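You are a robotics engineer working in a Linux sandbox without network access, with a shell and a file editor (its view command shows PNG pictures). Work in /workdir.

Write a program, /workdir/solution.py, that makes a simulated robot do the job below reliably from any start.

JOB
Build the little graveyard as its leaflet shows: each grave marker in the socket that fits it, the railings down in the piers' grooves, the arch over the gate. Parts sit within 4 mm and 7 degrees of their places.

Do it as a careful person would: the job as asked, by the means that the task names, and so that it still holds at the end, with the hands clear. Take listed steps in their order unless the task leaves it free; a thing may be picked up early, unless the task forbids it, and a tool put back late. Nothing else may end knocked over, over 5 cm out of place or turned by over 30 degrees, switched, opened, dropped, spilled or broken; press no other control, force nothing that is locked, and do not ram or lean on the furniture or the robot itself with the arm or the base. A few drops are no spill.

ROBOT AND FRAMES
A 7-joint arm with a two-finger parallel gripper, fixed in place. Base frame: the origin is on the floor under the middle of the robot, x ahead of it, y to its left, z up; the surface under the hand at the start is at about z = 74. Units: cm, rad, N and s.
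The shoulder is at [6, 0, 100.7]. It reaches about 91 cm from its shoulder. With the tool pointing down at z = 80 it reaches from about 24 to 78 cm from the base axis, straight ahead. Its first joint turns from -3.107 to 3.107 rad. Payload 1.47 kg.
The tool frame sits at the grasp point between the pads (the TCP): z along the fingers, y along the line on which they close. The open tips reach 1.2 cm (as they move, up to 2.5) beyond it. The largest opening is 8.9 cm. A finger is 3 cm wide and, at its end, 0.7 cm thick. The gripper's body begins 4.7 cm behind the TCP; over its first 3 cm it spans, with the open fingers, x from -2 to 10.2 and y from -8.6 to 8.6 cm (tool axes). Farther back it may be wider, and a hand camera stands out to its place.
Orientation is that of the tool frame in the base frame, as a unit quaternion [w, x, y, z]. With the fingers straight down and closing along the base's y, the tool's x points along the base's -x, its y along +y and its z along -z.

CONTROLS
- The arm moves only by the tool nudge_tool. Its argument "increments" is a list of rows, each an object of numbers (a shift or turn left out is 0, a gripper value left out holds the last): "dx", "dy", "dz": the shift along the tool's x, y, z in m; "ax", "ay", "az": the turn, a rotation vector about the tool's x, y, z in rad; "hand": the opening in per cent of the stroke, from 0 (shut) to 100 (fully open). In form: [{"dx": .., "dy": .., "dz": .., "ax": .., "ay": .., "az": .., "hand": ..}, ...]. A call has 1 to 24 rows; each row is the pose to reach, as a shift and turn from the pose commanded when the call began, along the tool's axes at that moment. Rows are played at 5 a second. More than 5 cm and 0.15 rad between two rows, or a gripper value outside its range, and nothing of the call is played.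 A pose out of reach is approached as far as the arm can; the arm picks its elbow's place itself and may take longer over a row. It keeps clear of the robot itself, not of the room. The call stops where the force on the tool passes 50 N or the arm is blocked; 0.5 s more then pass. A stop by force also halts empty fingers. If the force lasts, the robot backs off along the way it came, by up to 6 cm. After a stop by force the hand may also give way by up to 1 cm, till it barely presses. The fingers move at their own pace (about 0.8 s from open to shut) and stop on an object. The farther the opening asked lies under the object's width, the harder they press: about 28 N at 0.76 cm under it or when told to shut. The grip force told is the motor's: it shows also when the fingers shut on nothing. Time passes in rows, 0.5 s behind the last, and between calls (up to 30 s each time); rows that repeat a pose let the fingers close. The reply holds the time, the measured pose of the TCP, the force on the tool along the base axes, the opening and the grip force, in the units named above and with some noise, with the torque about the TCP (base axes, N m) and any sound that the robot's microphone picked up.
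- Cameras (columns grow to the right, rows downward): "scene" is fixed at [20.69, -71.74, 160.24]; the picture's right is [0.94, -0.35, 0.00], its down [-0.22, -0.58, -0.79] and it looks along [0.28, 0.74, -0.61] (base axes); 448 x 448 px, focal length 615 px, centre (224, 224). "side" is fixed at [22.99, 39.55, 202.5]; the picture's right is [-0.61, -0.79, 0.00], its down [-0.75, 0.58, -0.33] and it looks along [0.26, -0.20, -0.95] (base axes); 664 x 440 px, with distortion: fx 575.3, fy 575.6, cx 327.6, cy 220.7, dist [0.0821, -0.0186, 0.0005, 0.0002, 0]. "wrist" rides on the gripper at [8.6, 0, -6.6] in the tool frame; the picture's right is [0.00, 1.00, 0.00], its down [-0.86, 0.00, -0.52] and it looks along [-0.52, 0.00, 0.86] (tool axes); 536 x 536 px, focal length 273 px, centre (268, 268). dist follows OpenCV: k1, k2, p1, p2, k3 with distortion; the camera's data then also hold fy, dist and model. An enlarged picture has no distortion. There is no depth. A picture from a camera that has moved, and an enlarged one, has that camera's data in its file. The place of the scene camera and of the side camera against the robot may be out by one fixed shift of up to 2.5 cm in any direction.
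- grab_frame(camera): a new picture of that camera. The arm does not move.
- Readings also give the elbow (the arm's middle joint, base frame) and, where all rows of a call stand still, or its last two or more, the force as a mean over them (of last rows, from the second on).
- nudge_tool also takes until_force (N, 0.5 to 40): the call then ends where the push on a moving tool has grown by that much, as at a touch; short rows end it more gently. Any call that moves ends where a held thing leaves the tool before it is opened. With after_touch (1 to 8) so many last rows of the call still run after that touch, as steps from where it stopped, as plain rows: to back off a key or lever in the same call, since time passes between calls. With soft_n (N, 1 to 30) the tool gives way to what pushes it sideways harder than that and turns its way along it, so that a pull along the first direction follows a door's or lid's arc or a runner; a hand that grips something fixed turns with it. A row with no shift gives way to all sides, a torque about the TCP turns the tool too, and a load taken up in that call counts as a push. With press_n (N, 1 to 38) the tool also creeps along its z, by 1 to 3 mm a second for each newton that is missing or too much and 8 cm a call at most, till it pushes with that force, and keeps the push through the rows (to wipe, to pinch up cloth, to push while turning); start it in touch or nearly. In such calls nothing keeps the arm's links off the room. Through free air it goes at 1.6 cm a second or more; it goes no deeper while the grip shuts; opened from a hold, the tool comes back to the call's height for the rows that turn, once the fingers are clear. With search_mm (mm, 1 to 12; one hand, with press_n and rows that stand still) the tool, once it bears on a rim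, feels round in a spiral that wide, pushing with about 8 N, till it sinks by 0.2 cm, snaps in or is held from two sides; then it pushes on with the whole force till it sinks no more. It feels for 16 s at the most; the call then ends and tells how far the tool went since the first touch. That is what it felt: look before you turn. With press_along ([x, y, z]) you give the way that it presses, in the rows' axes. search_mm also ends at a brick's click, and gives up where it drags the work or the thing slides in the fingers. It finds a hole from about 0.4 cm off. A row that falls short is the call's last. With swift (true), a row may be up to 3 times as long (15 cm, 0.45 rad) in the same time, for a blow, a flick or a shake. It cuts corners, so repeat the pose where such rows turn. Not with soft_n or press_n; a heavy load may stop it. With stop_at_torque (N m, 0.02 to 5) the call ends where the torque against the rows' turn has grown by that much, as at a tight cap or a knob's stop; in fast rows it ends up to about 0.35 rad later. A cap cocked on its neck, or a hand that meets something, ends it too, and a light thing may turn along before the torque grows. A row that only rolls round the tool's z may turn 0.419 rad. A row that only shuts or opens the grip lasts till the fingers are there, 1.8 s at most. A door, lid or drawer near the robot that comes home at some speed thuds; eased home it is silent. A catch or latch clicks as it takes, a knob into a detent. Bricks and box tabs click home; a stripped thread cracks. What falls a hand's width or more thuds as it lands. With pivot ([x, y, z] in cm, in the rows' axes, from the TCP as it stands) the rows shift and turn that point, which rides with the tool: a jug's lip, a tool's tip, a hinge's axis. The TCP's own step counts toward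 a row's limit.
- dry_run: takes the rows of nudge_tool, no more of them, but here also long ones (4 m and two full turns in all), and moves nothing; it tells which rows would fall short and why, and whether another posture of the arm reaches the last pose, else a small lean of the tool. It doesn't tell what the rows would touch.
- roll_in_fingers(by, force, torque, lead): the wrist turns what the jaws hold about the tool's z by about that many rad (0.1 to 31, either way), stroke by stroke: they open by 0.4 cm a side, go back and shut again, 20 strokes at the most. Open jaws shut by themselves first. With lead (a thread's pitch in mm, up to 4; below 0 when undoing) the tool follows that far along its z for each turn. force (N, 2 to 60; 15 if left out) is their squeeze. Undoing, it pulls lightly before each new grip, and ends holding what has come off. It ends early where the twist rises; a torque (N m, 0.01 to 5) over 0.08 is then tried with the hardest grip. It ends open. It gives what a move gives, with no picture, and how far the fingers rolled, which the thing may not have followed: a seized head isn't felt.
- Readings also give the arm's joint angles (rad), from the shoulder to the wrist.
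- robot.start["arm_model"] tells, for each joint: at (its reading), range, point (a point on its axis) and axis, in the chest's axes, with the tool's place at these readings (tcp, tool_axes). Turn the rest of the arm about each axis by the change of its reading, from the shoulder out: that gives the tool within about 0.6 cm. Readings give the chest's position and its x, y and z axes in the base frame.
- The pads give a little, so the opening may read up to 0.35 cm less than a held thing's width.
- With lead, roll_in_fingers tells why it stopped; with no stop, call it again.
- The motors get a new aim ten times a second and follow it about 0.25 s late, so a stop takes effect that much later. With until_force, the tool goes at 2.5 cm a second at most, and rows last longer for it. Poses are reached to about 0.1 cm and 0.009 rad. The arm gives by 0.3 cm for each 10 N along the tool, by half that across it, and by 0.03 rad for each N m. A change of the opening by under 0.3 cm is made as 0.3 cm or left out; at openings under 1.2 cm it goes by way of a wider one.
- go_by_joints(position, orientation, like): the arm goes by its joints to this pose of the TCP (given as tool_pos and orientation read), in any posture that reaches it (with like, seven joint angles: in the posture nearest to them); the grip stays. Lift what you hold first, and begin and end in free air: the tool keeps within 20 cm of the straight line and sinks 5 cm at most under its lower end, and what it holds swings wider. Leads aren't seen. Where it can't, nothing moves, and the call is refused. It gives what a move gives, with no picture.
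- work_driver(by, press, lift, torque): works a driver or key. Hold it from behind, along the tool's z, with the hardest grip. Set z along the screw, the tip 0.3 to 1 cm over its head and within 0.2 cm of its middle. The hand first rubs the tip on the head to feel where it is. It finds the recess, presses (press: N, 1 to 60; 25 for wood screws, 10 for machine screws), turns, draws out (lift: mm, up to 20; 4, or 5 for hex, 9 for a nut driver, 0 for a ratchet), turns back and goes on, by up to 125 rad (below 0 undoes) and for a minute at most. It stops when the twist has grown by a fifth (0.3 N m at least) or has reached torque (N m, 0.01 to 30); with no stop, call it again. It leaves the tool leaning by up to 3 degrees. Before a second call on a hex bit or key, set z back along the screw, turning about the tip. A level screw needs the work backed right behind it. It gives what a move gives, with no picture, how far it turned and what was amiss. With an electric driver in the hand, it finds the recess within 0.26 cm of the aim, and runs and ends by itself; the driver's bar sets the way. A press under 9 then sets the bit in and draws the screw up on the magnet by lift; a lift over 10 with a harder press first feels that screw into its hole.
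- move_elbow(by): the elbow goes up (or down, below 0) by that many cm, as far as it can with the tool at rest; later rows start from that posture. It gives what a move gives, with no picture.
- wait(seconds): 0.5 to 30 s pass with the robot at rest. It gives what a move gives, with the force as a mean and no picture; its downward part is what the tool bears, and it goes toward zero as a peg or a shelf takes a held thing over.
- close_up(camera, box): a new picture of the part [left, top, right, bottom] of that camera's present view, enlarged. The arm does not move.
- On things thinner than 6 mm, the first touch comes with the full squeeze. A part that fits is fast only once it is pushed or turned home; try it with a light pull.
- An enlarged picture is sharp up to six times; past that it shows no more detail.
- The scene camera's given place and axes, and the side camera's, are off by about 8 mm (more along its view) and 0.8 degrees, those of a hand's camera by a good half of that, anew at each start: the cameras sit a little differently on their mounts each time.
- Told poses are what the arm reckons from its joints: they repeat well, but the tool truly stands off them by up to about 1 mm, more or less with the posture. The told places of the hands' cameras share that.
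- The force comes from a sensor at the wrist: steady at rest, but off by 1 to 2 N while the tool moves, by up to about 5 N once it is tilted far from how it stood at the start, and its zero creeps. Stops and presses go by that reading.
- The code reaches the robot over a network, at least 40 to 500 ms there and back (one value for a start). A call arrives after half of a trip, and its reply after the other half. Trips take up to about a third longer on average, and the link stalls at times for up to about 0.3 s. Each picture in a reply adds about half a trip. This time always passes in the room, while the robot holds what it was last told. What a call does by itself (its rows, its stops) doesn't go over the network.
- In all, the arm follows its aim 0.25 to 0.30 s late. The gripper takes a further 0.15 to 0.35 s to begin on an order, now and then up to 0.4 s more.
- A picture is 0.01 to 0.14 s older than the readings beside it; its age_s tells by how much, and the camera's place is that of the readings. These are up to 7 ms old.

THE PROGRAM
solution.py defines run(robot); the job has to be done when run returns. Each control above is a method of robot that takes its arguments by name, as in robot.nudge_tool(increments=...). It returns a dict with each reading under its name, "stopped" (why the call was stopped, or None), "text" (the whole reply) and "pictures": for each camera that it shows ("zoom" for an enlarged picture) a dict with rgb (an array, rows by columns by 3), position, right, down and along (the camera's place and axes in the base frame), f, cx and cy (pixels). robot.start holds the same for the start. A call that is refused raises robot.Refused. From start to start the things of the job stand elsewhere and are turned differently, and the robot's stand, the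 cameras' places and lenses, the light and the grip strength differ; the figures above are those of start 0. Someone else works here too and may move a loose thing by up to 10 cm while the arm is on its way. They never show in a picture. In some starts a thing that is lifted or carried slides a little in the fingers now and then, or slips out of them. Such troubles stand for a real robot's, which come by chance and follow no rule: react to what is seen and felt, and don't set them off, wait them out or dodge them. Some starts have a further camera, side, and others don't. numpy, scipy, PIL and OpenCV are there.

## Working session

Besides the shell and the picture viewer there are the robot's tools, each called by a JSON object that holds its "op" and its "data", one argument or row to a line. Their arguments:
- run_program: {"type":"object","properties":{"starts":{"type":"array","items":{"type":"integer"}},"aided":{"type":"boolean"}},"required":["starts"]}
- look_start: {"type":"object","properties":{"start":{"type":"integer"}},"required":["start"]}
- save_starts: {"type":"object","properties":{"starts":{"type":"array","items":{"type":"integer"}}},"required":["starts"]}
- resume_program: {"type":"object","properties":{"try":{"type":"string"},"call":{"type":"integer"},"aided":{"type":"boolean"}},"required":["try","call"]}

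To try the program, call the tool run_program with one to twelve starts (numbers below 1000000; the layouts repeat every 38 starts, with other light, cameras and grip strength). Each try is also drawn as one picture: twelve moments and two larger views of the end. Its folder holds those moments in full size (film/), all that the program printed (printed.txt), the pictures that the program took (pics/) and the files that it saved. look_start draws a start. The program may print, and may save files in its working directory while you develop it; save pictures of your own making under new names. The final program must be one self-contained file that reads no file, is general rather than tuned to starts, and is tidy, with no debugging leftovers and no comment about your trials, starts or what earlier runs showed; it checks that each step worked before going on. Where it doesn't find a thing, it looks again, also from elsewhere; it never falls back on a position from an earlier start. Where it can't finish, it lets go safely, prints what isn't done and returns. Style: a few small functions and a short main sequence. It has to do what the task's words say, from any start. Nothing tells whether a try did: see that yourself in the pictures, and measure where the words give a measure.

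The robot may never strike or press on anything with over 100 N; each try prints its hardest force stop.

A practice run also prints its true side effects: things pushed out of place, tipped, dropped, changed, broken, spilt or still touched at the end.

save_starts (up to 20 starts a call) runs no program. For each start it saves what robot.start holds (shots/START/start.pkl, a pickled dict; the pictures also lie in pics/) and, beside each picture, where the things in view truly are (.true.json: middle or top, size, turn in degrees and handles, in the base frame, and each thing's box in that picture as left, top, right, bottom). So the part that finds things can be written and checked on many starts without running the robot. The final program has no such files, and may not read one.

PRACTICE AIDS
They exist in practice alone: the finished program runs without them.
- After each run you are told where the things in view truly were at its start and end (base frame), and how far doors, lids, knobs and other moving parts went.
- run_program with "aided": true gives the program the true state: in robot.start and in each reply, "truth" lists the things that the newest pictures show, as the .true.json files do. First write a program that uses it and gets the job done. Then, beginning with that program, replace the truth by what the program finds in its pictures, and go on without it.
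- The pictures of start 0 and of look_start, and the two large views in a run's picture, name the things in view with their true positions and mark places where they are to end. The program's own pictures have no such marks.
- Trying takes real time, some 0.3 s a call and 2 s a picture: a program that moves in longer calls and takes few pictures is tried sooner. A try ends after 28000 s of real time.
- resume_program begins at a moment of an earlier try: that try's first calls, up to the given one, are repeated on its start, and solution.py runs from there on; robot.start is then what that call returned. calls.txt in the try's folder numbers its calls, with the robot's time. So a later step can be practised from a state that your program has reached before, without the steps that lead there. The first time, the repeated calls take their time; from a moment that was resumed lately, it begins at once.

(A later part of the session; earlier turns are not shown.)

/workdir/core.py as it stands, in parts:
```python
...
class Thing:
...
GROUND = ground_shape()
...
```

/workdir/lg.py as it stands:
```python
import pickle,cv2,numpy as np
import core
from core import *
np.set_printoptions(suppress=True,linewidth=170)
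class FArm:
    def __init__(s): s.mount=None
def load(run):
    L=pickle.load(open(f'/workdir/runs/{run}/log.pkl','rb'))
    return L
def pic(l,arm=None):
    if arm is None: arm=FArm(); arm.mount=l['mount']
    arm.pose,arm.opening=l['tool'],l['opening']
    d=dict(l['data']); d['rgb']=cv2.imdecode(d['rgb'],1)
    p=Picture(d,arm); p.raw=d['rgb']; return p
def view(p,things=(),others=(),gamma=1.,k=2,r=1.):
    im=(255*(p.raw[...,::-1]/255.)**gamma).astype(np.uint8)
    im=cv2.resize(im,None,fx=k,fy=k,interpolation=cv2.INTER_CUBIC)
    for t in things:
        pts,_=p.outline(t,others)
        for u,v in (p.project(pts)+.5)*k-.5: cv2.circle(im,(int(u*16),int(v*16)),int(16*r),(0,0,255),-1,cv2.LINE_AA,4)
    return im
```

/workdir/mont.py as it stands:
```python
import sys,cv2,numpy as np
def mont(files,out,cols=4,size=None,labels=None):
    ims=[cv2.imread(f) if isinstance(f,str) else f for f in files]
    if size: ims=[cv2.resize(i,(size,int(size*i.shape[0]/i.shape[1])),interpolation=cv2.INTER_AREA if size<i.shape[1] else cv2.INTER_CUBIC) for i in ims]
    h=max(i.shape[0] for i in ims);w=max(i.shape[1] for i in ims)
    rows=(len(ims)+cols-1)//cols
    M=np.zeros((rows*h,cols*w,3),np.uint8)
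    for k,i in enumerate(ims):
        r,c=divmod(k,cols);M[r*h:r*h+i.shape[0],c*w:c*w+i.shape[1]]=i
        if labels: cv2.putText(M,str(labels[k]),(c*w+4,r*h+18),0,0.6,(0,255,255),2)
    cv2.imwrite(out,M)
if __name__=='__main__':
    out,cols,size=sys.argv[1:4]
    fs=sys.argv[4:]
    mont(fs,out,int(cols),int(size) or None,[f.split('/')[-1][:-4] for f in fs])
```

```bash
cd /workdir && awk '/== tall pier/{c++} c>=1' runs/016_start36/log.txt | head -40 | cut -c1-260
```

```text
== tall pier A [59.9 25.5 80.4] tilt 0 w 2.0 d 1.0 tip 0.0 pick lean 0 roll 0.4 cam -0.0 put lean 0 roll 1.6 cam 0.0 goal [50.3  0.4 77.3] call 856 [2193s]
  t2570 c857 travel op 3.4 uf None -> [59.89 25.41 90.82] err [-0.07 -0.06  0.05] rot 0.3 F [-0.5  0.8 -0.2] w 3.38 q3567 [ 1.9  0.8  1.3 -0.1]  
  t2573 c859 travel op None uf None -> [59.95 25.43 90.76] err [-0.01 -0.04 -0.01] rot 0.3 F [-0.4  1.1  0. ] w 3.38 q3567 [2.7 0.2 1.1 0.2]  
   fit p268 confirm tall pier share 0.36 d [ 0.05 -0.02 -0.  ] [0.3 0.1 3.6] at [59.94 25.53 76.59] | true-est [ 0.84  0.01 -0.14] tilt 0 est 0.7 yaw -6
   fit p268 confirm tall pier share 0.41 d [-0.03 -0.07  0.  ] [-0.2  0.   3.5] at [60.12 25.36 76.6 ] | true-est [ 0.66  0.14 -0.15] tilt 0 est 0.4 yaw -3
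PRINT the tall pier is not where it was
  t2576 c861 let_go op 4.38 uf None -> [59.95 25.43 90.75] err [-0.01 -0.03 -0.02] rot 0.3 F [-0.4  1.   0.1] w 4.39 q3567 [2.7 0.2 1.1 0.2]  
  t2578 c862 let_go op None uf None -> [59.9  25.39 93.73] err [-0.06 -0.01 -0.02] rot 0.0 F [-0.4  1.   0.2] w 4.39 q3567 [2.6 0.3 1.2 0.2]  
== survey call 862 [2197s]
  t2582 c863 travel op 8.9 uf None -> [55.58 27.32 98.55] err [ 0.05 -0.01 -0.  ] rot 0.6 F [-0.5  1.   0.5] w 8.89 q3567 [ 2.6  0.2  1.3 -1.5]  
  t2584 c865 travel op None uf None -> [55.57 27.32 98.55] err [ 0.04 -0.01 -0.  ] rot 0.4 F [-0.2  0.8 -0.1] w 8.89 q3567 [ 2.6  0.2  1.2 -1.5]  
  t2589 c867 travel op 8.9 uf None -> [67.1  21.19 98.54] err [ 0.   -0.02 -0.01] rot 0.4 F [-0.6  0.9 -0.1] w 8.89 q3567 [ 2.4  0.5  1.5 -0.2]  
  t2591 c869 travel op None uf None -> [67.11 21.25 98.52] err [ 0.01  0.04 -0.03] rot 0.4 F [-0.4  1.  -0.2] w 8.89 q3567 [ 2.9  0.1  1.4 -0.1]  
  t2596 c871 travel op 8.9 uf None -> [61.77  9.23 98.55] err [-0.04 -0.   -0.  ] rot 0.2 F [-0.1  1.  -0.1] w 8.89 q3567 [2.3 0.3 1.3 1.1]  
  t2598 c873 travel op None uf None -> [61.75  9.17 98.45] err [-0.06 -0.06 -0.1 ] rot 0.3 F [-0.5  1.2 -0.1] w 8.89 q3567 [2.5 0.2 1.3 1.2]  
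  t2601 c875 travel op 8.9 uf None -> [ 58.71 -12.62  98.57] err [-0.08 -0.09  0.01] rot 0.3 F [-0.5  0.4  0.2] w 8.89 q3567 [2.3 0.3 1.2 1.1]  
  t2604 c877 travel op None uf None -> [ 58.73 -12.59  98.63] err [-0.06 -0.06  0.07] rot 0.2 F [-0.3  1.2  0.2] w 8.89 q3567 [2.7 0.1 1.2 1.2]  
  t2608 c879 travel op 8.9 uf None -> [68.23 -3.48 98.64] err [ 0.   -0.01  0.08] rot 0.2 F [-0.4  0.8  0.4] w 8.89 q3567 [ 2.4  0.4  1.4 -0.2]  
  t2611 c881 travel op None uf None -> [68.22 -3.47 98.52] err [-0.01 -0.   -0.04] rot 0.3 F [-0.3  0.9  0. ] w 8.89 q3567 [ 2.6  0.3  1.4 -0.2]  
  t2615 c883 travel op 8.9 uf None -> [59.83  6.58 98.49] err [-0.02 -0.01 -0.07] rot 0.4 F [-0.5  1.   0.3] w 8.89 q3567 [ 2.5  0.2  1.2 -1.5]  
  t2617 c885 travel op None uf None -> [59.82  6.6  98.59] err [-0.03  0.01  0.03] rot 0.4 F [-0.1  0.6 -0.1] w 8.89 q3567 [ 2.5  0.2  1.2 -1.4]  
  t2620 c887 travel op 8.9 uf None -> [ 63.78 -15.52  98.67] err [-0.02 -0.05  0.11] rot 0.2 F [-0.5  0.8  0.3] w 8.89 q3567 [ 2.3  0.4  1.4 -1.6]  
  t2623 c889 travel op None uf None -> [ 63.77 -15.48  98.56] err [-0.03 -0.01  0.  ] rot 0.4 F [-0.1  1.3  0.2] w 8.89 q3567 [ 2.4  0.4  1.3 -1.5]  
  t2627 c891 travel op 8.9 uf None -> [ 66.97 -26.24  98.52] err [-0.49  1.37 -0.04] rot 9.1 F [-0.6  0.7  0. ] w 8.89 q3567 [ 1.6  1.3  1.8 -0.5]  
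  t2628 c892 travel op 8.9 uf None -> [ 67.03 -26.26  98.49] err [-0.43  1.35 -0.07] rot 8.2 F [0.  1.1 0. ] w 8.89 q3567 [ 1.6  1.3  1.8 -0.5]  
PRINT a move fell short
  t2629 c893 let_go op 8.9 uf None -> [ 67.03 -26.28  98.5 ] err [ 0.   -0.02  0.01] rot 0.0 F [0. 1. 0.] w 8.89 q3567 [ 1.6  1.3  1.8 -0.5]  
  t2630 c894 let_go op None uf None -> [ 66.91 -26.25  98.83] err [-0.11  0.02 -2.67] rot 0.0 F [-0.1  1.   0.3] w 8.89 q3567 [ 1.6  1.3  1.8 -0.5]  
  t2631 c895 let_go op None uf None -> [ 66.87 -26.21  99.27] err [-0.15  0.06 -2.23] rot 0.4 F [-0.3  0.3  0. ] w 8.89 q3567 [ 1.6  1.3  1.8 -0.5]  
PRINT a move fell short
  t2633 c896 let_go op 8.9 uf None -> [ 66.88 -26.19  99.26] err [ 0.01  0.02 -0.01] rot 0.1 F [-0.3  0.3 -0.1] w 8.89 q3567 [ 1.6  1.3  1.8 -0.5]  
  t2634 c897 let_go op None uf None -> [ 66.83 -26.1   99.81] err [-0.02  0.06 -2.45] rot 0.0 F [-0.1  0.6  0.1] w 8.89 q3567 [ 1.6  1.2  1.8 -0.5]  
  t2635 c898 let_go op None uf None -> [ 66.76 -26.   100.28] err [-0.09  0.16 -1.98] rot 0.0 F [-0.3  1.2  0.1] w 8.89 q3567 [ 1.6  1.2  1.8 -0.5]  
PRINT a move fell short
  t2637 c899 let_go op 8.9 uf None -> [ 66.77 -26.   100.27] err [ 0.01  0.   -0.01] rot 0.0 F [-0.3  1.2  0.1] w 8.89 q3567 [ 1.6  1.2  1.8 -0.5]  
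  t2638 c900 let_go op None uf None -> [ 66.75 -26.02 100.74] err [ 0.28 -0.17 -2.53] rot 0.5 F [0.2 0.9 0.2] w 8.89 q3567 [ 1.6  1.2  1.8 -0.5]  
  t2639 c901 let_go op None uf None -> [ 66.61 -25.82 101.26] err [ 0.14  0.03 -2.01] rot 0.5 F [0.1 0.7 0. ] w 8.89 q3567 [ 1.6  1.2  1.8 -0.5]  
PRINT a move fell short
  t2641 c902 let_go op 8.9 uf None -> [ 66.62 -25.83 101.26] err [ 0.01 -0.01  0.  ] rot 0.0 F [-0.1  0.7  0. ] w 8.89 q3567 [ 1.6  1.2  1.8 -0.5]  
  t2642 c903 let_go op None uf None -> [ 66.62 -25.67 101.71] err [ 0.32 -0.   -2.55] rot 0.5 F [-0.2  0.9  0. ] w 8.89 q3567 [ 1.6  1.2  1.8 -0.5]  
```

```bash
cd /workdir && grep "fit p" runs/016_start36/log.txt | head -9 | cut -c1-200; for s in 19 32 33 34 35; do grep "calibrate site" runs/016_start$s/log.txt | tail -1 | cut -c1-150; done; sed -n 892,927p runs/016_start36/log.txt | grep -v "fit p" | cut -c1-200; grep -h "== survey\|^== " runs/016_start34/log.txt | sed 's/tilt.*call/ /' | cut -c1-80
```

```text
   fit p2 calibrate site share 0.97 d [ 0.05  0.05 -0.02] [-0.1 -0.4  0.2] at [56.07 -3.09 77.58] 
   fit p3 calibrate site share 0.95 d [-0.05 -0.03 -0.06] [-0.3 -0.2  0.2] at [55.59 -3.4  77.54] 
   fit p4 calibrate site share 0.94 d [-0.11  0.11 -0.07] [-0.  -0.   0.2] at [55.32 -2.94 77.53] 
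   fit p5 calibrate site share 0.93 d [-0.05  0.19 -0.23] [ 0.  -0.1  0.4] at [55.2  -3.   77.37] 
   fit p6 calibrate site share 0.97 d [-0.01 -0.11 -0.11] [-0.3 -0.4  0.3] at [55.51 -3.23 77.49] 
   fit p7 calibrate site share 0.99 d [-0.11 -0.08 -0.11] [ 0.  -0.3  0.3] at [55.93 -3.13 77.49] 
   fit p7 calibrate site share 0.72 d [ 0.03 -0.    0.05] [-0.  -0.   0.9] at [55.65 -3.02 77.23] 
   fit p7 calibrate site share 0.70 d [ 0.   -0.    0.03] [-0.  -0.   0.1] at [55.64 -3.02 77.26] 
   fit p69 confirm cross share 0.97 d [ 0.06  0.11 -0.  ] [ 0.2 -0.2 -0.2] at [ 40.18 -11.11  75.72] | true-est [ 0.02 -0.06 -0.12] tilt 0 est 0.6 yaw -2
   fit p7 calibrate site share 0.93 d [ 0. -0.  0.] [-0.  0. -0.] at [60.82 -7.98 76.97] 
   fit p7 calibrate site share 0.95 d [-0. -0.  0.] [ 0. -0.  0.] at [ 60.77 -18.05  77.09] 
   fit p7 calibrate site share 0.93 d [ 0. -0. -0.] [ 0.  0. -0.] at [60.81 -8.02 77.04] 
   fit p7 calibrate site share 0.93 d [-0. -0. -0.] [ 0.  0. -0.] at [55.84 -7.9  77.05] 
   fit p7 calibrate site share 0.91 d [ 0. -0. -0.] [-0. -0. -0.] at [55.81 -2.92 77.02] 
== headstone A [42.4 -7.4 74.8] tilt 90 w 3.6 d 0.35 tip 0.0 pick lean 30 roll 1.8 cam -0.5 put lean 60 roll 0.1 cam 0.9 goal [59.6  4.9 77.3] call 831 [2170s]
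  t2515 c833 travel op 5.0 uf None -> [ 40.76 -10.3   91.17] err [-0.04 -0.02 -0.01] rot 0.1 F [-0.5  1.   0.4] w 5.04 q3567 [-0.1  0.6  1.   1.2]  
  t2517 c835 pick op None uf None -> [ 40.76 -10.43  91.16] err [-0.04 -0.01 -0.02] rot 0.2 F [-0.4  1.1  0.1] w 5.04 q3567 [-0.1  0.6  1.   1.2]  
  t2525 c837 pick op None uf 6.0 -> [41.91 -8.45 77.15] err [ 0.01 -0.02 -0.03] rot 0.3 F [-0.5  1.3 -0.1] w 5.04 q3567 [-0.   1.   0.6  0.8]  
  t2526 c839 pick op None uf None -> [41.78 -8.24 77.03] err [ 0.03 -0.07 -0.1 ] rot 0.3 F [-0.5  1.3  0.1] w 5.04 q3567 [-0.   1.   0.6  0.8]  
  t2529 c840 deepen op None uf 3 -> [41.78 -8.26 76.69] err [ 0.02 -0.07 -0.03] rot 0.3 F [-0.6  1.6  0.5] w 5.04 q3567 [-0.   1.   0.6  0.8]  
  t2530 c841 deepen op None uf None -> [41.77 -8.24 76.79] err [-0.01  0.02 -0.08] rot 0.0 F [-0.5  1.3  0.3] w 5.04 q3567 [-0.   1.   0.6  0.8]  
  t2532 c842 pick op 0 uf None -> [41.87 -8.32 76.86] err [ 0.09 -0.07  0.01] rot 0.1 F [-0.1  1.6  1.3] w 3.60 q3567 [-0.   1.   0.6  0.8]  
  t2536 c843 pick op None uf None -> [41.76 -8.29 91.12] err [-0.02 -0.04 -0.05] rot 0.2 F [-0.7  1.3 -0.3] w 3.60 q3567 [-0.1  0.6  0.9  1.2]  
  t2543 c845 travel op None uf None -> [57.46  4.81 92.74] err [-0.02 -0.02  0.04] rot 0.2 F [-0.4  1.   0.2] w 3.60 q3567 [ 1.4  3.1  0.3 -2.8]  
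  t2545 c847 travel op None uf None -> [57.47  4.82 92.73] err [-0.01 -0.01  0.03] rot 0.3 F [-0.6  1.2  0.2] w 3.60 q3567 [ 1.4  3.   0.3 -2.8]  
   slide [-0.06  0.07 -0.  ] [ 0.3  0.1 -0.4] | true-est [ 0.22 -0.03 -0.05] tilt 1 est 0.4 yaw -1
  t2551 c849 lower op None uf 5 -> [57.48  4.9  82.14] err [-0.03 -0.   -0.01] rot 0.4 F [-0.7  0.9 -0.2] w 3.60 q3567 [ 1.9  3.   0.6 -2.3]  
   lower to 2.00 got 1.98
   slide [-0.31  0.01  0.17] [-0.  -0.9 -0.3] | true-est [ 0.25 -0.   -0.05] tilt 1 est 1.1 yaw -1
  t2552 c851 lower op None uf 5 -> [57.58  4.84 82.41] err [-0.02  0.02  0.01] rot 0.4 F [-0.4  1.1 -0.1] w 3.60 q3567 [ 1.9  3.   0.6 -2.3]  
   lower to 1.90 got 1.89
  t2556 c852 lower op None uf 6 -> [57.65  4.85 81.21] err [0.05 0.03 0.01] rot 0.2 F [1.7 0.7 0.6] w 3.60 q3567 [ 2.   3.   0.6 -2.3]  
   lower to 0.70 got 0.71
  t2559 c853 lower op None uf 4 -> [57.62  4.84 80.48] err [0.02 0.02 0.68] rot 0.4 F [-0.1  0.9  1.6] w 3.60 q3567 [ 2.   3.   0.6 -2.3] TOUCH 
   lower to -0.70 got -0.01
  t2561 c854 put op 4.6 uf None -> [57.49  4.84 80.47] err [-0.13  0.   -0.01] rot 0.5 F [-0.6  0.9  0.2] w 4.61 q3567 [ 2.   3.   0.6 -2.3]  
  t2564 c855 put op None uf None -> [50.66  4.59 90.82] err [ 0.04 -0.11  0.04] rot 0.5 F [-0.4  0.8  0.6] w 4.61 q3567 [ 1.3  2.8  0.4 -2.3]  
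== survey call 20 [15s]
== cross A [ 32.4 -11.4  78. ]   88 [270s]
== obelisk A [ 75.5 -10.   79.8]   107 [289s]
== headstone A [ 65.1 -34.3  78.2]   128 [309s]
== survey call 140 [318s]
== headstone A [ 65.7 -35.   78.2]   181 [453s]
== tall pier A [60.8 20.6 80.3]   201 [475s]
== tall pier A [ 60.4 -26.4  80.3]   220 [497s]
== short pier A [51.8 20.1 79. ]   238 [516s]
== short pier A [51.3 12.6 79. ]   257 [535s]
== railing A [69.3 13.6 77.6]   276 [558s]
== railing A [69.3  1.6 77.5]   299 [589s]
== gate A [69.3 -9.4 78.7]   322 [620s]
== survey call 334 [630s]
== gate D [64.8 -9.  76.9]   376 [761s]
== gate B [37.9 -5.4 74.3]   406 [809s]
== gate A [69.2 13.7 78.8]   440 [857s]
== arch A [ 73.8 -28.2  78.1]   463 [892s]
== survey call 488 [918s]
```

```bash
cd /workdir && cat > t31.py <<'E'
from lg import *
from mont import mont
import sys
L=load(sys.argv[1]); l=[l for l in L if 'scene' in l][0]; g=l['scene'][0]
arm=FArm(); arm.mount=l['mount']
mont([view(pic(m,arm),[Thing(GROUND,g)],k=1) for m in L[:8]],'v/a.png',4,450)
E
python t31.py 016_start36
```

```text
(no output)
```

View /workdir/v/a.png

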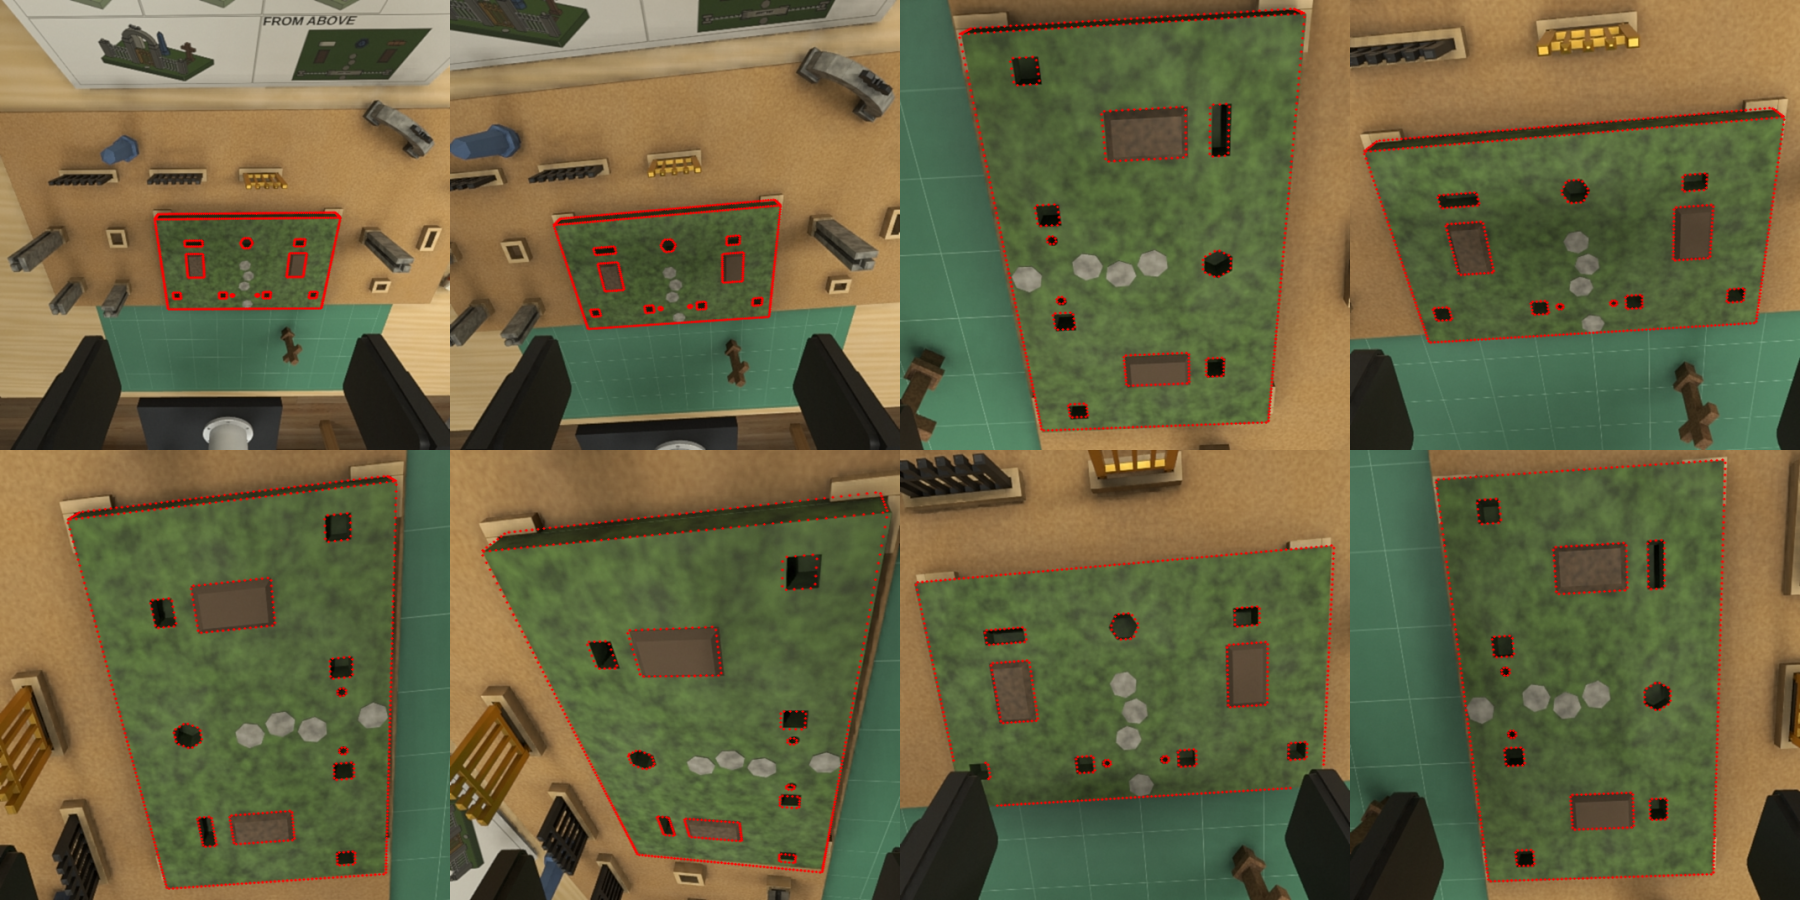

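```bash
cd /workdir && ls && wc -l src/*.py && cat build.sh && cat src/a_geometry.py src/b_kit.py src/c_hand.py
```

```text
base.py
build.sh
cal0.npy
cal0.py
core.py
dev_drop.py
dev_drop2.py
dev_log.py
dev_run1.py
dev_run2.py
dev_truth.py
ed.py
f1.py
f2.py
fix.py
geo.py
grip.py
lg.py
log.txt
meas.py
mont.py
o1.txt
o2.txt
off.txt
pics
runs
shots
show.sh
solution.py
src
src_bak1
src_bak2
st1.py
start0
t0.py
t1.py
t10.py
t11.py
t12.py
t13.py
t14.py
t15.py
t15v.py
t16.py
t17.py
t18.py
t19.py
t2.py
t20.py
t21.py
t22.py
t23.py
t24.py
t25.py
t26.py
t27.py
t28.py
t29.py
t3.py
t30.py
t31.py
t4.py
t5.py
t6.py
t7.py
t8.py
t9.py
tab.py
tab.txt
tail.sh
v
  185 src/a_geometry.py
  203 src/b_kit.py
   74 src/c_hand.py
  184 src/d_picture.py
   88 src/e_arm.py
  150 src/f_plan.py
  195 src/g_find.py
  160 src/h_work.py
 1239 total
#!/bin/bash
# usage: build.sh [tail files]   -> solution.py ; core.py is always the clean program
cd /workdir; cat src/[a-z]_*.py > core.py; cat core.py "$@" > solution.py
"""Builds the little graveyard in the order of its leaflet.

Every part is known as a set of convex solids. The wrist camera finds the parts by colour and
outline, and measures them by laying their edges onto those in enlarged pictures. Grasps are
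chosen for reach and clearance, and each part is aimed by sight and pushed home by feel.
Lengths are in cm, and a pose is a 4 x 4 matrix.
"""
from dataclasses import dataclass, replace
from functools import cached_property, lru_cache
from itertools import product, zip_longest

import cv2
import numpy as np
from numpy.linalg import inv, norm
from scipy import ndimage
from scipy.spatial import ConvexHull
from scipy.spatial.transform import Rotation


class Trouble(Exception):
    """A step did not work out."""


# ---------------------------------------------------------------- geometry

UP = np.array([0.0, 0.0, 1.0])
RANDOM = np.random.default_rng(0)


def pose(shift=(0, 0, 0), turn=(0, 0, 0)):
    """The pose of a shift and a rotation vector, or the poses of rows of them."""
    matrix = np.tile(np.eye(4), (*np.shape(turn)[:-1], 1, 1))
    matrix[..., :3, :3] = Rotation.from_rotvec(turn).as_matrix()
    matrix[..., :3, 3] = shift
    return matrix


def upright(x, y, z, yaw=0.0):
    return pose((x, y, z), yaw * UP)


def aligned(source, target):
    """The least turn that takes one direction to another."""
    return pose(turn=Rotation.align_vectors([target], [source])[0].as_rotvec())


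def raised(matrix, height):
    return pose(height * UP) @ matrix


def turn_of(matrix):
    return Rotation.from_matrix(matrix[:3, :3]).as_rotvec()


def apply(matrix, points):
    """The points moved by a pose, or by each of several."""
    shift = matrix[:3, 3] if matrix.ndim == 2 else matrix[:, None, :3, 3]
    return np.asarray(points, float) @ np.swapaxes(matrix[..., :3, :3], -1, -2) + shift


def unit(vectors):
    return vectors / np.maximum(norm(vectors, axis=-1, keepdims=True), 1e-9)


def rect(width, depth, x=0.0, y=0.0):
    return np.array([(-1, -1), (1, -1), (1, 1), (-1, 1)]) * (width / 2, depth / 2) + (x, y)


def polygon(radius, corners, x=0.0, y=0.0):
    angles = np.arange(corners) * 2 * np.pi / corners
    return np.c_[x + radius * np.cos(angles), y + radius * np.sin(angles)]


def stack(*levels):
    """The corners of a solid, from pairs of an outline and its height."""
    return np.vstack([np.c_[outline, np.full(len(outline), z)] for outline, z in levels])


def block(width, depth, bottom, top, x=0.0, y=0.0, bevel=0.0):
    outline = rect(width, depth, x, y)
    cap = rect(width - 2 * bevel, depth - 2 * bevel, x, y)
    return stack((outline, bottom), (outline, top - bevel), (cap, top))


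def slab(profile, thickness):
    return np.array([(x, side * thickness / 2, z) for x, z in profile for side in (-1, 1)])


def hull_edges(hull):
    """Yields both ends of each edge of a convex solid and the normals of its two faces."""
    normals = hull.equations[:, :3]
    for face, neighbours in enumerate(hull.neighbors):
        for other in neighbours[neighbours > face]:
            if normals[face] @ normals[other] < 0.9995:
                ends = np.intersect1d(hull.simplices[face], hull.simplices[other])
                yield *hull.points[ends], normals[face], normals[other]


class Shape:
    """Convex solids with points along their edges; marks are outlines drawn at z = 0."""

    def __init__(self, solids, marks=(), step=0.15):
        hulls = [ConvexHull(solid) for solid in solids]
        faces = [np.unique(hull.equations.round(5), axis=0) for hull in hulls]
        self.planes = np.array([np.resize(f, (max(map(len, faces)), 4)) for f in faces])
        self.corners = np.vstack(solids)
        self.centre = (self.corners.min(0) + self.corners.max(0)) / 2
        self.extent = self.corners.max(0) - self.centre
        self.radius = norm(self.corners - self.centre, axis=1).max()
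        edges = [edge for hull in hulls for edge in hull_edges(hull)]
        for mark in marks:
            ends = stack((mark, 0))
            edges += [(a, b, UP, -UP) for a, b in zip(ends, np.roll(ends, 1, 0))]
        samples = []
        for a, b, first, second in edges:
            count = max(1, round(norm(b - a) / step))
            samples += [(a + (b - a) * (i + 0.5) / count, unit(b - a), first, second)
                        for i in range(count)]
        samples = np.array(samples)
        touching = (self.distances(samples[:, 0]) < 0.02).sum(1)
        self.points, self.along, *self.normals = samples[touching <= 1].transpose(1, 0, 2)
        self.skin = np.vstack([self.points, self.corners])

    @cached_property
    def probes(self):
        """Two sets of points: spread through the inside, and just outside."""
        points = self.centre + RANDOM.uniform(-1, 1, (20000, 3)) * (self.extent + 1)
        depth = self.distances(points).min(1)
        return np.array([points[depth < -0.08][:60], points[(depth > 0.5) & (depth < 1)][:60]])

    def distances(self, points):
        """How far each point lies outside each solid (at least; below zero inside)."""
        return (self.planes[..., :3] @ points.T + self.planes[..., 3:]).max(1).T

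    def hides(self, eye, points):
        outside = (self.planes[..., :3] @ eye + self.planes[..., 3] + 0.01)[..., None]
        rate = self.planes[..., :3] @ (points - eye).T
        crossing = -outside / np.where(abs(rate) < 1e-9, 1e-9, rate)
        enter = np.where(rate < -1e-9, crossing, 0).max(1)
        leave = np.where(rate < -1e-9, 1, crossing).min(1)
        return ((enter > 0) & (enter < np.minimum(leave, 1))).any(0)

    def outline(self, eye):
        """Tells which edge points show from eye: the silhouette and the sharp creases."""
        first, second = [(normal * unit(eye - self.points)).sum(1) for normal in self.normals]
        sharp = (self.normals[0] * self.normals[1]).sum(1) < 0.8
        shown = ((first > 0) != (second > 0)) | (sharp & (np.minimum(first, second) > 0.1))
        shown[shown] = ~self.hides(eye, self.points[shown])
        return shown


@dataclass(eq=False)
class Thing:
    shape: Shape
    pose: np.ndarray

    @property
    def centre(self):
        return apply(self.pose, self.shape.centre)

    @property
    def corners(self):
        return apply(self.pose, self.shape.corners)

    @property
    def bottom(self):
        return self.corners[:, 2].min()

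    def hides(self, eye, points):
        rays = unit(points - eye)
        near = norm(np.cross(rays, self.centre - eye), axis=1) < self.shape.radius
        local = inv(self.pose)
        near[near] = self.shape.hides(apply(local, eye), apply(local, points[near]))
        return near

    def gap(self, other):
        """The clearance between two things, counted up to 1 cm."""
        least = 1.0
        for a, b in ((self, other), (other, self)):
            points = apply(inv(b.pose) @ a.pose, a.shape.skin)
            near = points[(abs(points - b.shape.centre) < b.shape.extent + 1).all(1)]
            least = b.shape.distances(near).min(initial=least)
        return least


# ---------------------------------------------------------------- the kit
# A part's origin lies where it rests once it is built in, with x along its broad side.
# The ground's origin is the middle of its top, with x along the fence and y toward the graves.

PEG, HOLDER = 1.6, 1.2
BOARD_TOP, TABLE_TOP = -2.2, -3.1
FENCE_Y, GRAVE_Y = -5.2, 4.2
MAT_Y, MAT_XS = -18, (0, -10, 10, -20, 20)
SIDES = (-1, 1)


def peg(outline, length=PEG):
    tip = outline - 0.14 * unit(outline - outline.mean(0))
    return stack((tip, -length), (outline, 0.1 - length), (outline, 0))


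def cross_shape():
    return Shape([peg(rect(1.5, 1.1)), block(2.2, 1.6, 0, 0.8, bevel=0.2),
                  block(1.2, 1.0, 0.7, 6.6), block(4.0, 0.9, 4.08, 5.1)])


def obelisk_shape():
    plinth = [(1.5, 0), (1.5, 1.15), (1.3, 1.3)]
    shaft = [(1.12, 1.2), (0.8, 7.0), (0.05, 8.2)]
    return Shape([peg(polygon(0.9, 6))]
                 + [stack(*[(polygon(r, 6), z) for r, z in part]) for part in (plinth, shaft)])


def headstone_shape():
    return Shape([peg(rect(2.6, 0.9)), block(3.6, 1.2, 0, 3.4), slab(polygon(1.8, 24, 0, 3.4)[:13], 1.15)])


def pier_shape(height, top):
    cheeks = [block(2.0, 0.71, 0, height, 0, side * 0.645, bevel=0.12) for side in SIDES]
    return Shape([peg(rect(1.2, 1.2)), block(0.95, 0.8, 0, height - 0.03), top, *cheeks])


def ball(radius, z):
    angles = np.linspace(-1.3, 1.3, 6)
    return stack(*[(polygon(radius * np.cos(a), 10), z + radius * np.sin(a)) for a in angles])


def fence_solids(width, height, bars):
    solids = [block(width - 0.6, 0.46, z, z + 0.33) for z in (0.26, height - 1.54)]
    for x in (0.3 - width / 2, width / 2 - 0.3):
        post, end = rect(0.6, 0.5, x), rect(0.4, 0.3, x)
        solids += [stack((end, 0), (post, 0.1), (post, height - 0.1), (end, height))]
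    for x in np.linspace(0.3 - width / 2, width / 2 - 0.3, bars + 2)[1:-1]:
        head, tip = rect(0.5, 0.46, x), rect(0.12, 0.1, x)
        solids += [block(0.25, 0.44, 0.4, height - 0.55, x),
                   stack((head, height - 0.6), (head, height + 0.11), (tip, height + 0.31))]
    return solids


def gate_shape():
    pegs = [peg(polygon(0.26, 12, side * 2.05), 1.2) for side in SIDES]
    return Shape(fence_solids(4.7, 6.2, 3) + pegs)


def arch_shape():
    rings = [polygon(radius, 18)[:10] * (1, 0.85) + (0, 1.3) for radius in (2.8, 4.4)]
    stones = [slab(np.vstack([ring[i:i + 2] for ring in rings]), 1.4) for i in range(9)]
    feet = [block(2.0, 2.0, 0, 1.3, side * 3.6, bevel=0.12) for side in SIDES]
    wing = np.array([(0, 4.9), (0.7, 5.05), (1.35, 5.33), (1.55, 5.78), (1.3, 6.27), (0.8, 6.38), (0, 5.6)])
    bat = [slab(wing * (side, 1), 0.37) for side in SIDES] + [block(0.5, 0.36, 5.2, 6.05)]
    return Shape(stones + feet + bat)


def ground_shape():
    sockets = [rect(1.25, 1.25, side * x, FENCE_Y) for x in (3.6, 11.2) for side in SIDES]
    sockets += [polygon(0.28, 8, side * 2.05, FENCE_Y) for side in SIDES]
    sockets += [rect(2.65, 0.95, -7.8, GRAVE_Y), polygon(0.93, 6, 0, GRAVE_Y),
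                rect(1.55, 1.15, 7.8, GRAVE_Y)]
    mounds = [rect(2.6, 4.2, side * 7.8, 0.4) for side in SIDES]
    return Shape([block(26, 16, BOARD_TOP, 0)], sockets + mounds, step=0.3)


@dataclass(eq=False)
class Kind:
    name: str
    shape: Shape
    colour: list    # the ranges of its tints in light and in shade, counted from those of the grass
    symmetry: int   # so many turns about z look the same
    places: list    # where it is built in: x, y, z on the ground
    holders: list   # where the board has a holder for it: x, y, yaw
    entries: list   # the heights above its place at which it meets a guide
    grips: list     # the fingers' closing direction, the width there, and the point x, y, z

    @property
    def foot(self):
        return -self.shape.corners[:, 2].min()

    @cached_property
    def turns(self):
        return pose(turn=np.outer(np.arange(self.symmetry) * 2 * np.pi / self.symmetry, UP))


BROWN = [[(0.53, 0.7), (0.24, 0.6), (-0.5, 0.35)], [(0.25, 0.7), (0.24, 0.8), (-1.4, -0.3)]]
BLACK = [[(0.55, 0.7), (-0.32, -0.17), (-0.6, 0.05)], [(0.3, 0.75), (-0.32, 0.4), (-2.5, -0.5)]]
BLUE = [[(0.4, 0.85), (-1.0, -0.35), (-1.5, 0.6)]]
GREY = [[(0.38, 0.7), (-0.28, 0.13), (-1.5, 1.0)]]
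GOLD = [[(-0.9, 0.25), (0.6, 2.2), (-1.0, 1.2)]]
LENGTHWISE, ACROSS, ENDWISE = np.eye(3)
SLOTS = [(-21.5, 13.5, 0), (-9.5, 13.5, 0)]

CROSS = Kind("cross", cross_shape(), BROWN, 2, [(7.8, GRAVE_Y, 0)], [(22.5, -4.5, 0)], [PEG],
             [(ACROSS, 1.0, (0, 0, 4.7)), (LENGTHWISE, 4.0, (0, 0, 4.6)), (LENGTHWISE, 1.2, (0, 0, 2.6)),
              (ENDWISE, 8.2, (0, 0, 2.5))])
OBELISK = Kind("obelisk", obelisk_shape(), BLUE, 6, [(0, GRAVE_Y, 0)], [(-19.5, 4.5, np.pi / 6)], [PEG],
               [((*way, 0), width, (0, 0, z)) for first, width, z in ((1, 1.7, 5.0), (1, 2.6, 0.6), (0, 1.95, 5.0))
                for way in polygon(1, 12)[first:6:2]])
HEADSTONE = Kind("headstone", headstone_shape(), GREY, 2, [(-7.8, GRAVE_Y, 0)], [(27.5, 4.0, np.pi / 2)], [PEG],
                 [(ACROSS, 1.2, (0, 0, 3.4)), (LENGTHWISE, 3.6, (0, 0, 2.8)), (ENDWISE, 6.8, (0, 0, 1.8))])
TALL_PIER = Kind("tall pier", pier_shape(8.5, block(0.8, 0.8, 8.4, 9.3, bevel=0.15)), GREY, 2,
                 [(side * 3.6, FENCE_Y, 0) for side in SIDES], [(-28.5, 5, np.pi / 2), (18.5, 4.5, 0)], [PEG],
                 [(way, 2.0, (0, 0, z)) for z in (6.8, 4.2, 1.6) for way in (ACROSS, LENGTHWISE)])
SHORT_PIER = Kind("short pier", pier_shape(5.8, ball(0.48, 6.2)), GREY, 2,
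                  [(side * 11.2, FENCE_Y, 0) for side in SIDES], [(-28, -4, np.pi / 2), (-20.5, -4.5, 0)], [PEG],
                  [(way, 2.0, (0, 0, z)) for z in (4.3, 1.8) for way in (ACROSS, LENGTHWISE)])
RAILING = Kind("railing", Shape(fence_solids(6.5, 5.0, 5)), BLACK, 2,
               [(side * 7.4, FENCE_Y, 0) for side in SIDES], SLOTS, [8.5, 5.8],
               [(ACROSS, 0.5, (x, 0, 3.9)) for x in (0, -0.6, 0.6, -2.2, 2.2)]
               + [(LENGTHWISE, 6.5, (0, 0, z)) for z in (3.8, 2.6, 1.2)] + [(ENDWISE, 5.05, (0, 0, 2.79))])
GATE = Kind("gate", gate_shape(), GOLD, 2, [(0, FENCE_Y, 0)], [*SLOTS, (1.5, 13.5, 0)], [8.5, 1.2],
            [(ACROSS, 0.5, (0, 0, 4.9))]
            + [(LENGTHWISE, 4.7, (0, 0, z)) for z in (4.8, 3.0, 1.2)] + [(ENDWISE, 6.25, (0, 0, 3.39))])
ARCH = Kind("arch", arch_shape(), GREY, 2, [(0, FENCE_Y, 8.5)], [], [0.8],
            [(ACROSS, 1.4, (x, 0, z)) for x, z in ((0, 4.4), (-1.4, 4.2), (1.4, 4.2), (-3.1, 2.8), (3.1, 2.8))]
            + [((0.83, 0, side * 0.56), 1.95, (side * 3.0, 0, 2.75)) for side in SIDES])
STEPS = [(CROSS, OBELISK, HEADSTONE), (TALL_PIER,), (SHORT_PIER,), (RAILING,), (GATE,), (ARCH,)]
KINDS = [kind for step in STEPS for kind in step]


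def board_shape():
    holders = {}
    for kind in KINDS:
        foot = kind.shape.corners[kind.shape.corners[:, 2] < 0.5 - kind.foot]
        for x, y, yaw in kind.holders:
            width, depth, _ = np.ptp(apply(upright(0, 0, 0, yaw), foot), axis=0) + 1.1
            holders.setdefault((x, y), block(width, depth, BOARD_TOP, BOARD_TOP + HOLDER, x, y))
    stops = [block(width, depth, BOARD_TOP, BOARD_TOP + 0.8, i * (13.6 - width / 2), j * (8.6 - depth / 2))
             for width, depth in ((2.5, 0.5), (0.5, 2.5)) for i, j in product(SIDES, SIDES)]
    return Shape([block(66, 30, TABLE_TOP, BOARD_TOP, 0, 6), *holders.values(), *stops], step=0.3)


GROUND = ground_shape()
BOARD = board_shape()
TABLE = Shape([block(200, 90, TABLE_TOP - 3, TABLE_TOP)], step=50)
LEAFLET = Shape([stack((rect(42, 19.5, 0, 33), TABLE_TOP), (rect(42, 5, 0, 40.3), 23.7))], step=0.5)


@dataclass(eq=False)
class Part(Thing):
    kind: Kind

    def sits_at(self, place, within=0.25):
        """Tells whether the part has that pose, or one that looks the same."""
        off = inv(place @ self.kind.turns) @ self.pose
        turn = norm(off[:, :3, :3] - np.eye(3), axis=(1, 2)).min() / np.sqrt(2)
        return norm(off[0, :3, 3]) < within and turn < within / 3


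class Scene:
    def __init__(self, ground, grass):
        self.ground, self.grass, self.parts = ground, grass, []

    def fixed(self):
        return [Thing(shape, self.ground.pose) for shape in (GROUND, BOARD, TABLE, LEAFLET)]

    def things(self, without=None):
        return self.fixed() + [part for part in self.parts if part is not without]

    def at(self, x, y, z, yaw=0.0):
        return self.ground.pose @ upright(x, y, z, yaw)

    def places(self, kind):
        return [self.at(*place) for place in kind.places]

    def holders(self, kind):
        return [self.at(x, y, BOARD_TOP + kind.foot, yaw) for x, y, yaw in kind.holders]

    def on_mat(self, kind, postures):
        """The poses in which a part rests on the mat in front of the board."""
        return [self.at(x, MAT_Y, TABLE_TOP - Thing(kind.shape, posture).bottom) @ posture
                for x in MAT_XS for posture in postures]

    def free(self, places):
        return [place for place in places if not any(part.sits_at(place) for part in self.parts)]

    def lacks(self, kind):
        return len(kind.places) > sum(part.kind is kind for part in self.parts)

    def built(self, part):
        return any(map(part.sits_at, self.places(part.kind)))

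    def loose(self):
        return [part for part in self.parts if not self.built(part)]

    def holds(self, part):
        """Tells whether the part stands in a holder or a socket."""
        return any(part.sits_at(place, 0.8) for place in self.places(part.kind) + self.holders(part.kind))


# ---------------------------------------------------------------- the hand and its reach

STROKE = 8.9
SHOULDER = np.array([6.0, 0.0, 100.7])
DOWN = pose(turn=(0, np.pi, 0))
CAMERA, GAZE = np.array([8.6, 0, -6.6]), np.array([-0.52, 0, 0.86])


def tip_reach(opening):
    """How far the fingertips reach beyond the TCP."""
    return np.sqrt(5.5 ** 2 - (opening / 2 - 0.9) ** 2) - 3.0


@lru_cache(None)
def hand_shape(opening):
    solids = [stack((rect(4.4, 9.8), -4.7), (rect(7.6, 9.8), -14)), block(8, 8, -26, -14),
              block(2.4, 3.4, -12.8, -8.2, -4.7), block(9.2, 3.4, -10.5, -6.7, 6.6)]
    tip = tip_reach(opening)
    for side in SIDES:
        def layer(thickness, back):
            return rect(3.0, thickness, 0, side * (opening + thickness) / 2), tip - back
        solids += [stack(layer(0.7, 0), layer(0.7, 4)), stack(layer(1.2, 1.6), layer(1.2, 4)),
                   stack(layer(1.8, 3.9), layer(4.2, 6.4), layer(4.2, 8))]
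    return Shape(solids, step=0.4)


def hand_at(tool, opening):
    return Thing(hand_shape(round(opening, 1)), tool)


def bearing(point):
    return np.arctan2(point[..., 1] - SHOULDER[1], point[..., 0] - SHOULDER[0])


def tool_pose(point, lean=(0, 0, 0), roll=0.0):
    """A tool pose by its lean from straight down and its roll, which is about the last joint's angle."""
    return pose(point, lean) @ pose(turn=(bearing(np.array(point)) - roll - np.pi) * UP) @ DOWN


def lean_and_roll(tool):
    x, z = tool[..., :3, 0], tool[..., :3, 2]
    lean = unit(np.cross(-UP, z)) * np.arccos(np.clip(-z[..., 2:], -1, 1))
    level = x + z * x[..., 2:] / np.maximum(1 - z[..., 2:], 1e-9)
    return lean, (bearing(tool[..., :3, 3]) - np.arctan2(level[..., 1], level[..., 0]) + np.pi) % (2 * np.pi) - np.pi


def spare_reach(tool):
    """By how much the arm could still stretch at this pose."""
    z = tool[..., :3, 2]
    wrist = tool[..., :3, 3] - 24.7 * z - SHOULDER
    return 64.9 - np.hypot((wrist * z).sum(-1), norm(np.cross(wrist, z), axis=-1) - 7.6)


def within_reach(tool):
    """The pose drawn toward the shoulder as far as the reach asks."""
    while spare_reach(tool) < 0.8:
        tool = pose(0.3 * unit((SHOULDER - tool[:3, 3]) * (1, 1, 0))) @ tool
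    return tool


def viewpoint(target, distance, roll, lean=(0, 0, 0)):
    """A tool pose from which the wrist camera looks at target."""
    return within_reach(tool_pose(target, lean, roll) @ pose(-CAMERA - distance * GAZE))


def path(start, goal, step):
    """Poses on the straight way to goal, turning the way round that the wrist allows."""
    ends = [np.r_[tool[:3, 3], np.hstack(lean_and_roll(tool))] for tool in (start, goal)]
    way = ends[1] - ends[0]
    turn = norm(way[3:6]) + abs(way[6]) + norm(way[:2]) / 25
    count = int(max(norm(way[:3]) / step, turn / 0.13)) + 1
    return [tool_pose(at[:3], at[3:6], at[6]) for at in np.linspace(*ends, count + 1)[1:]]
```

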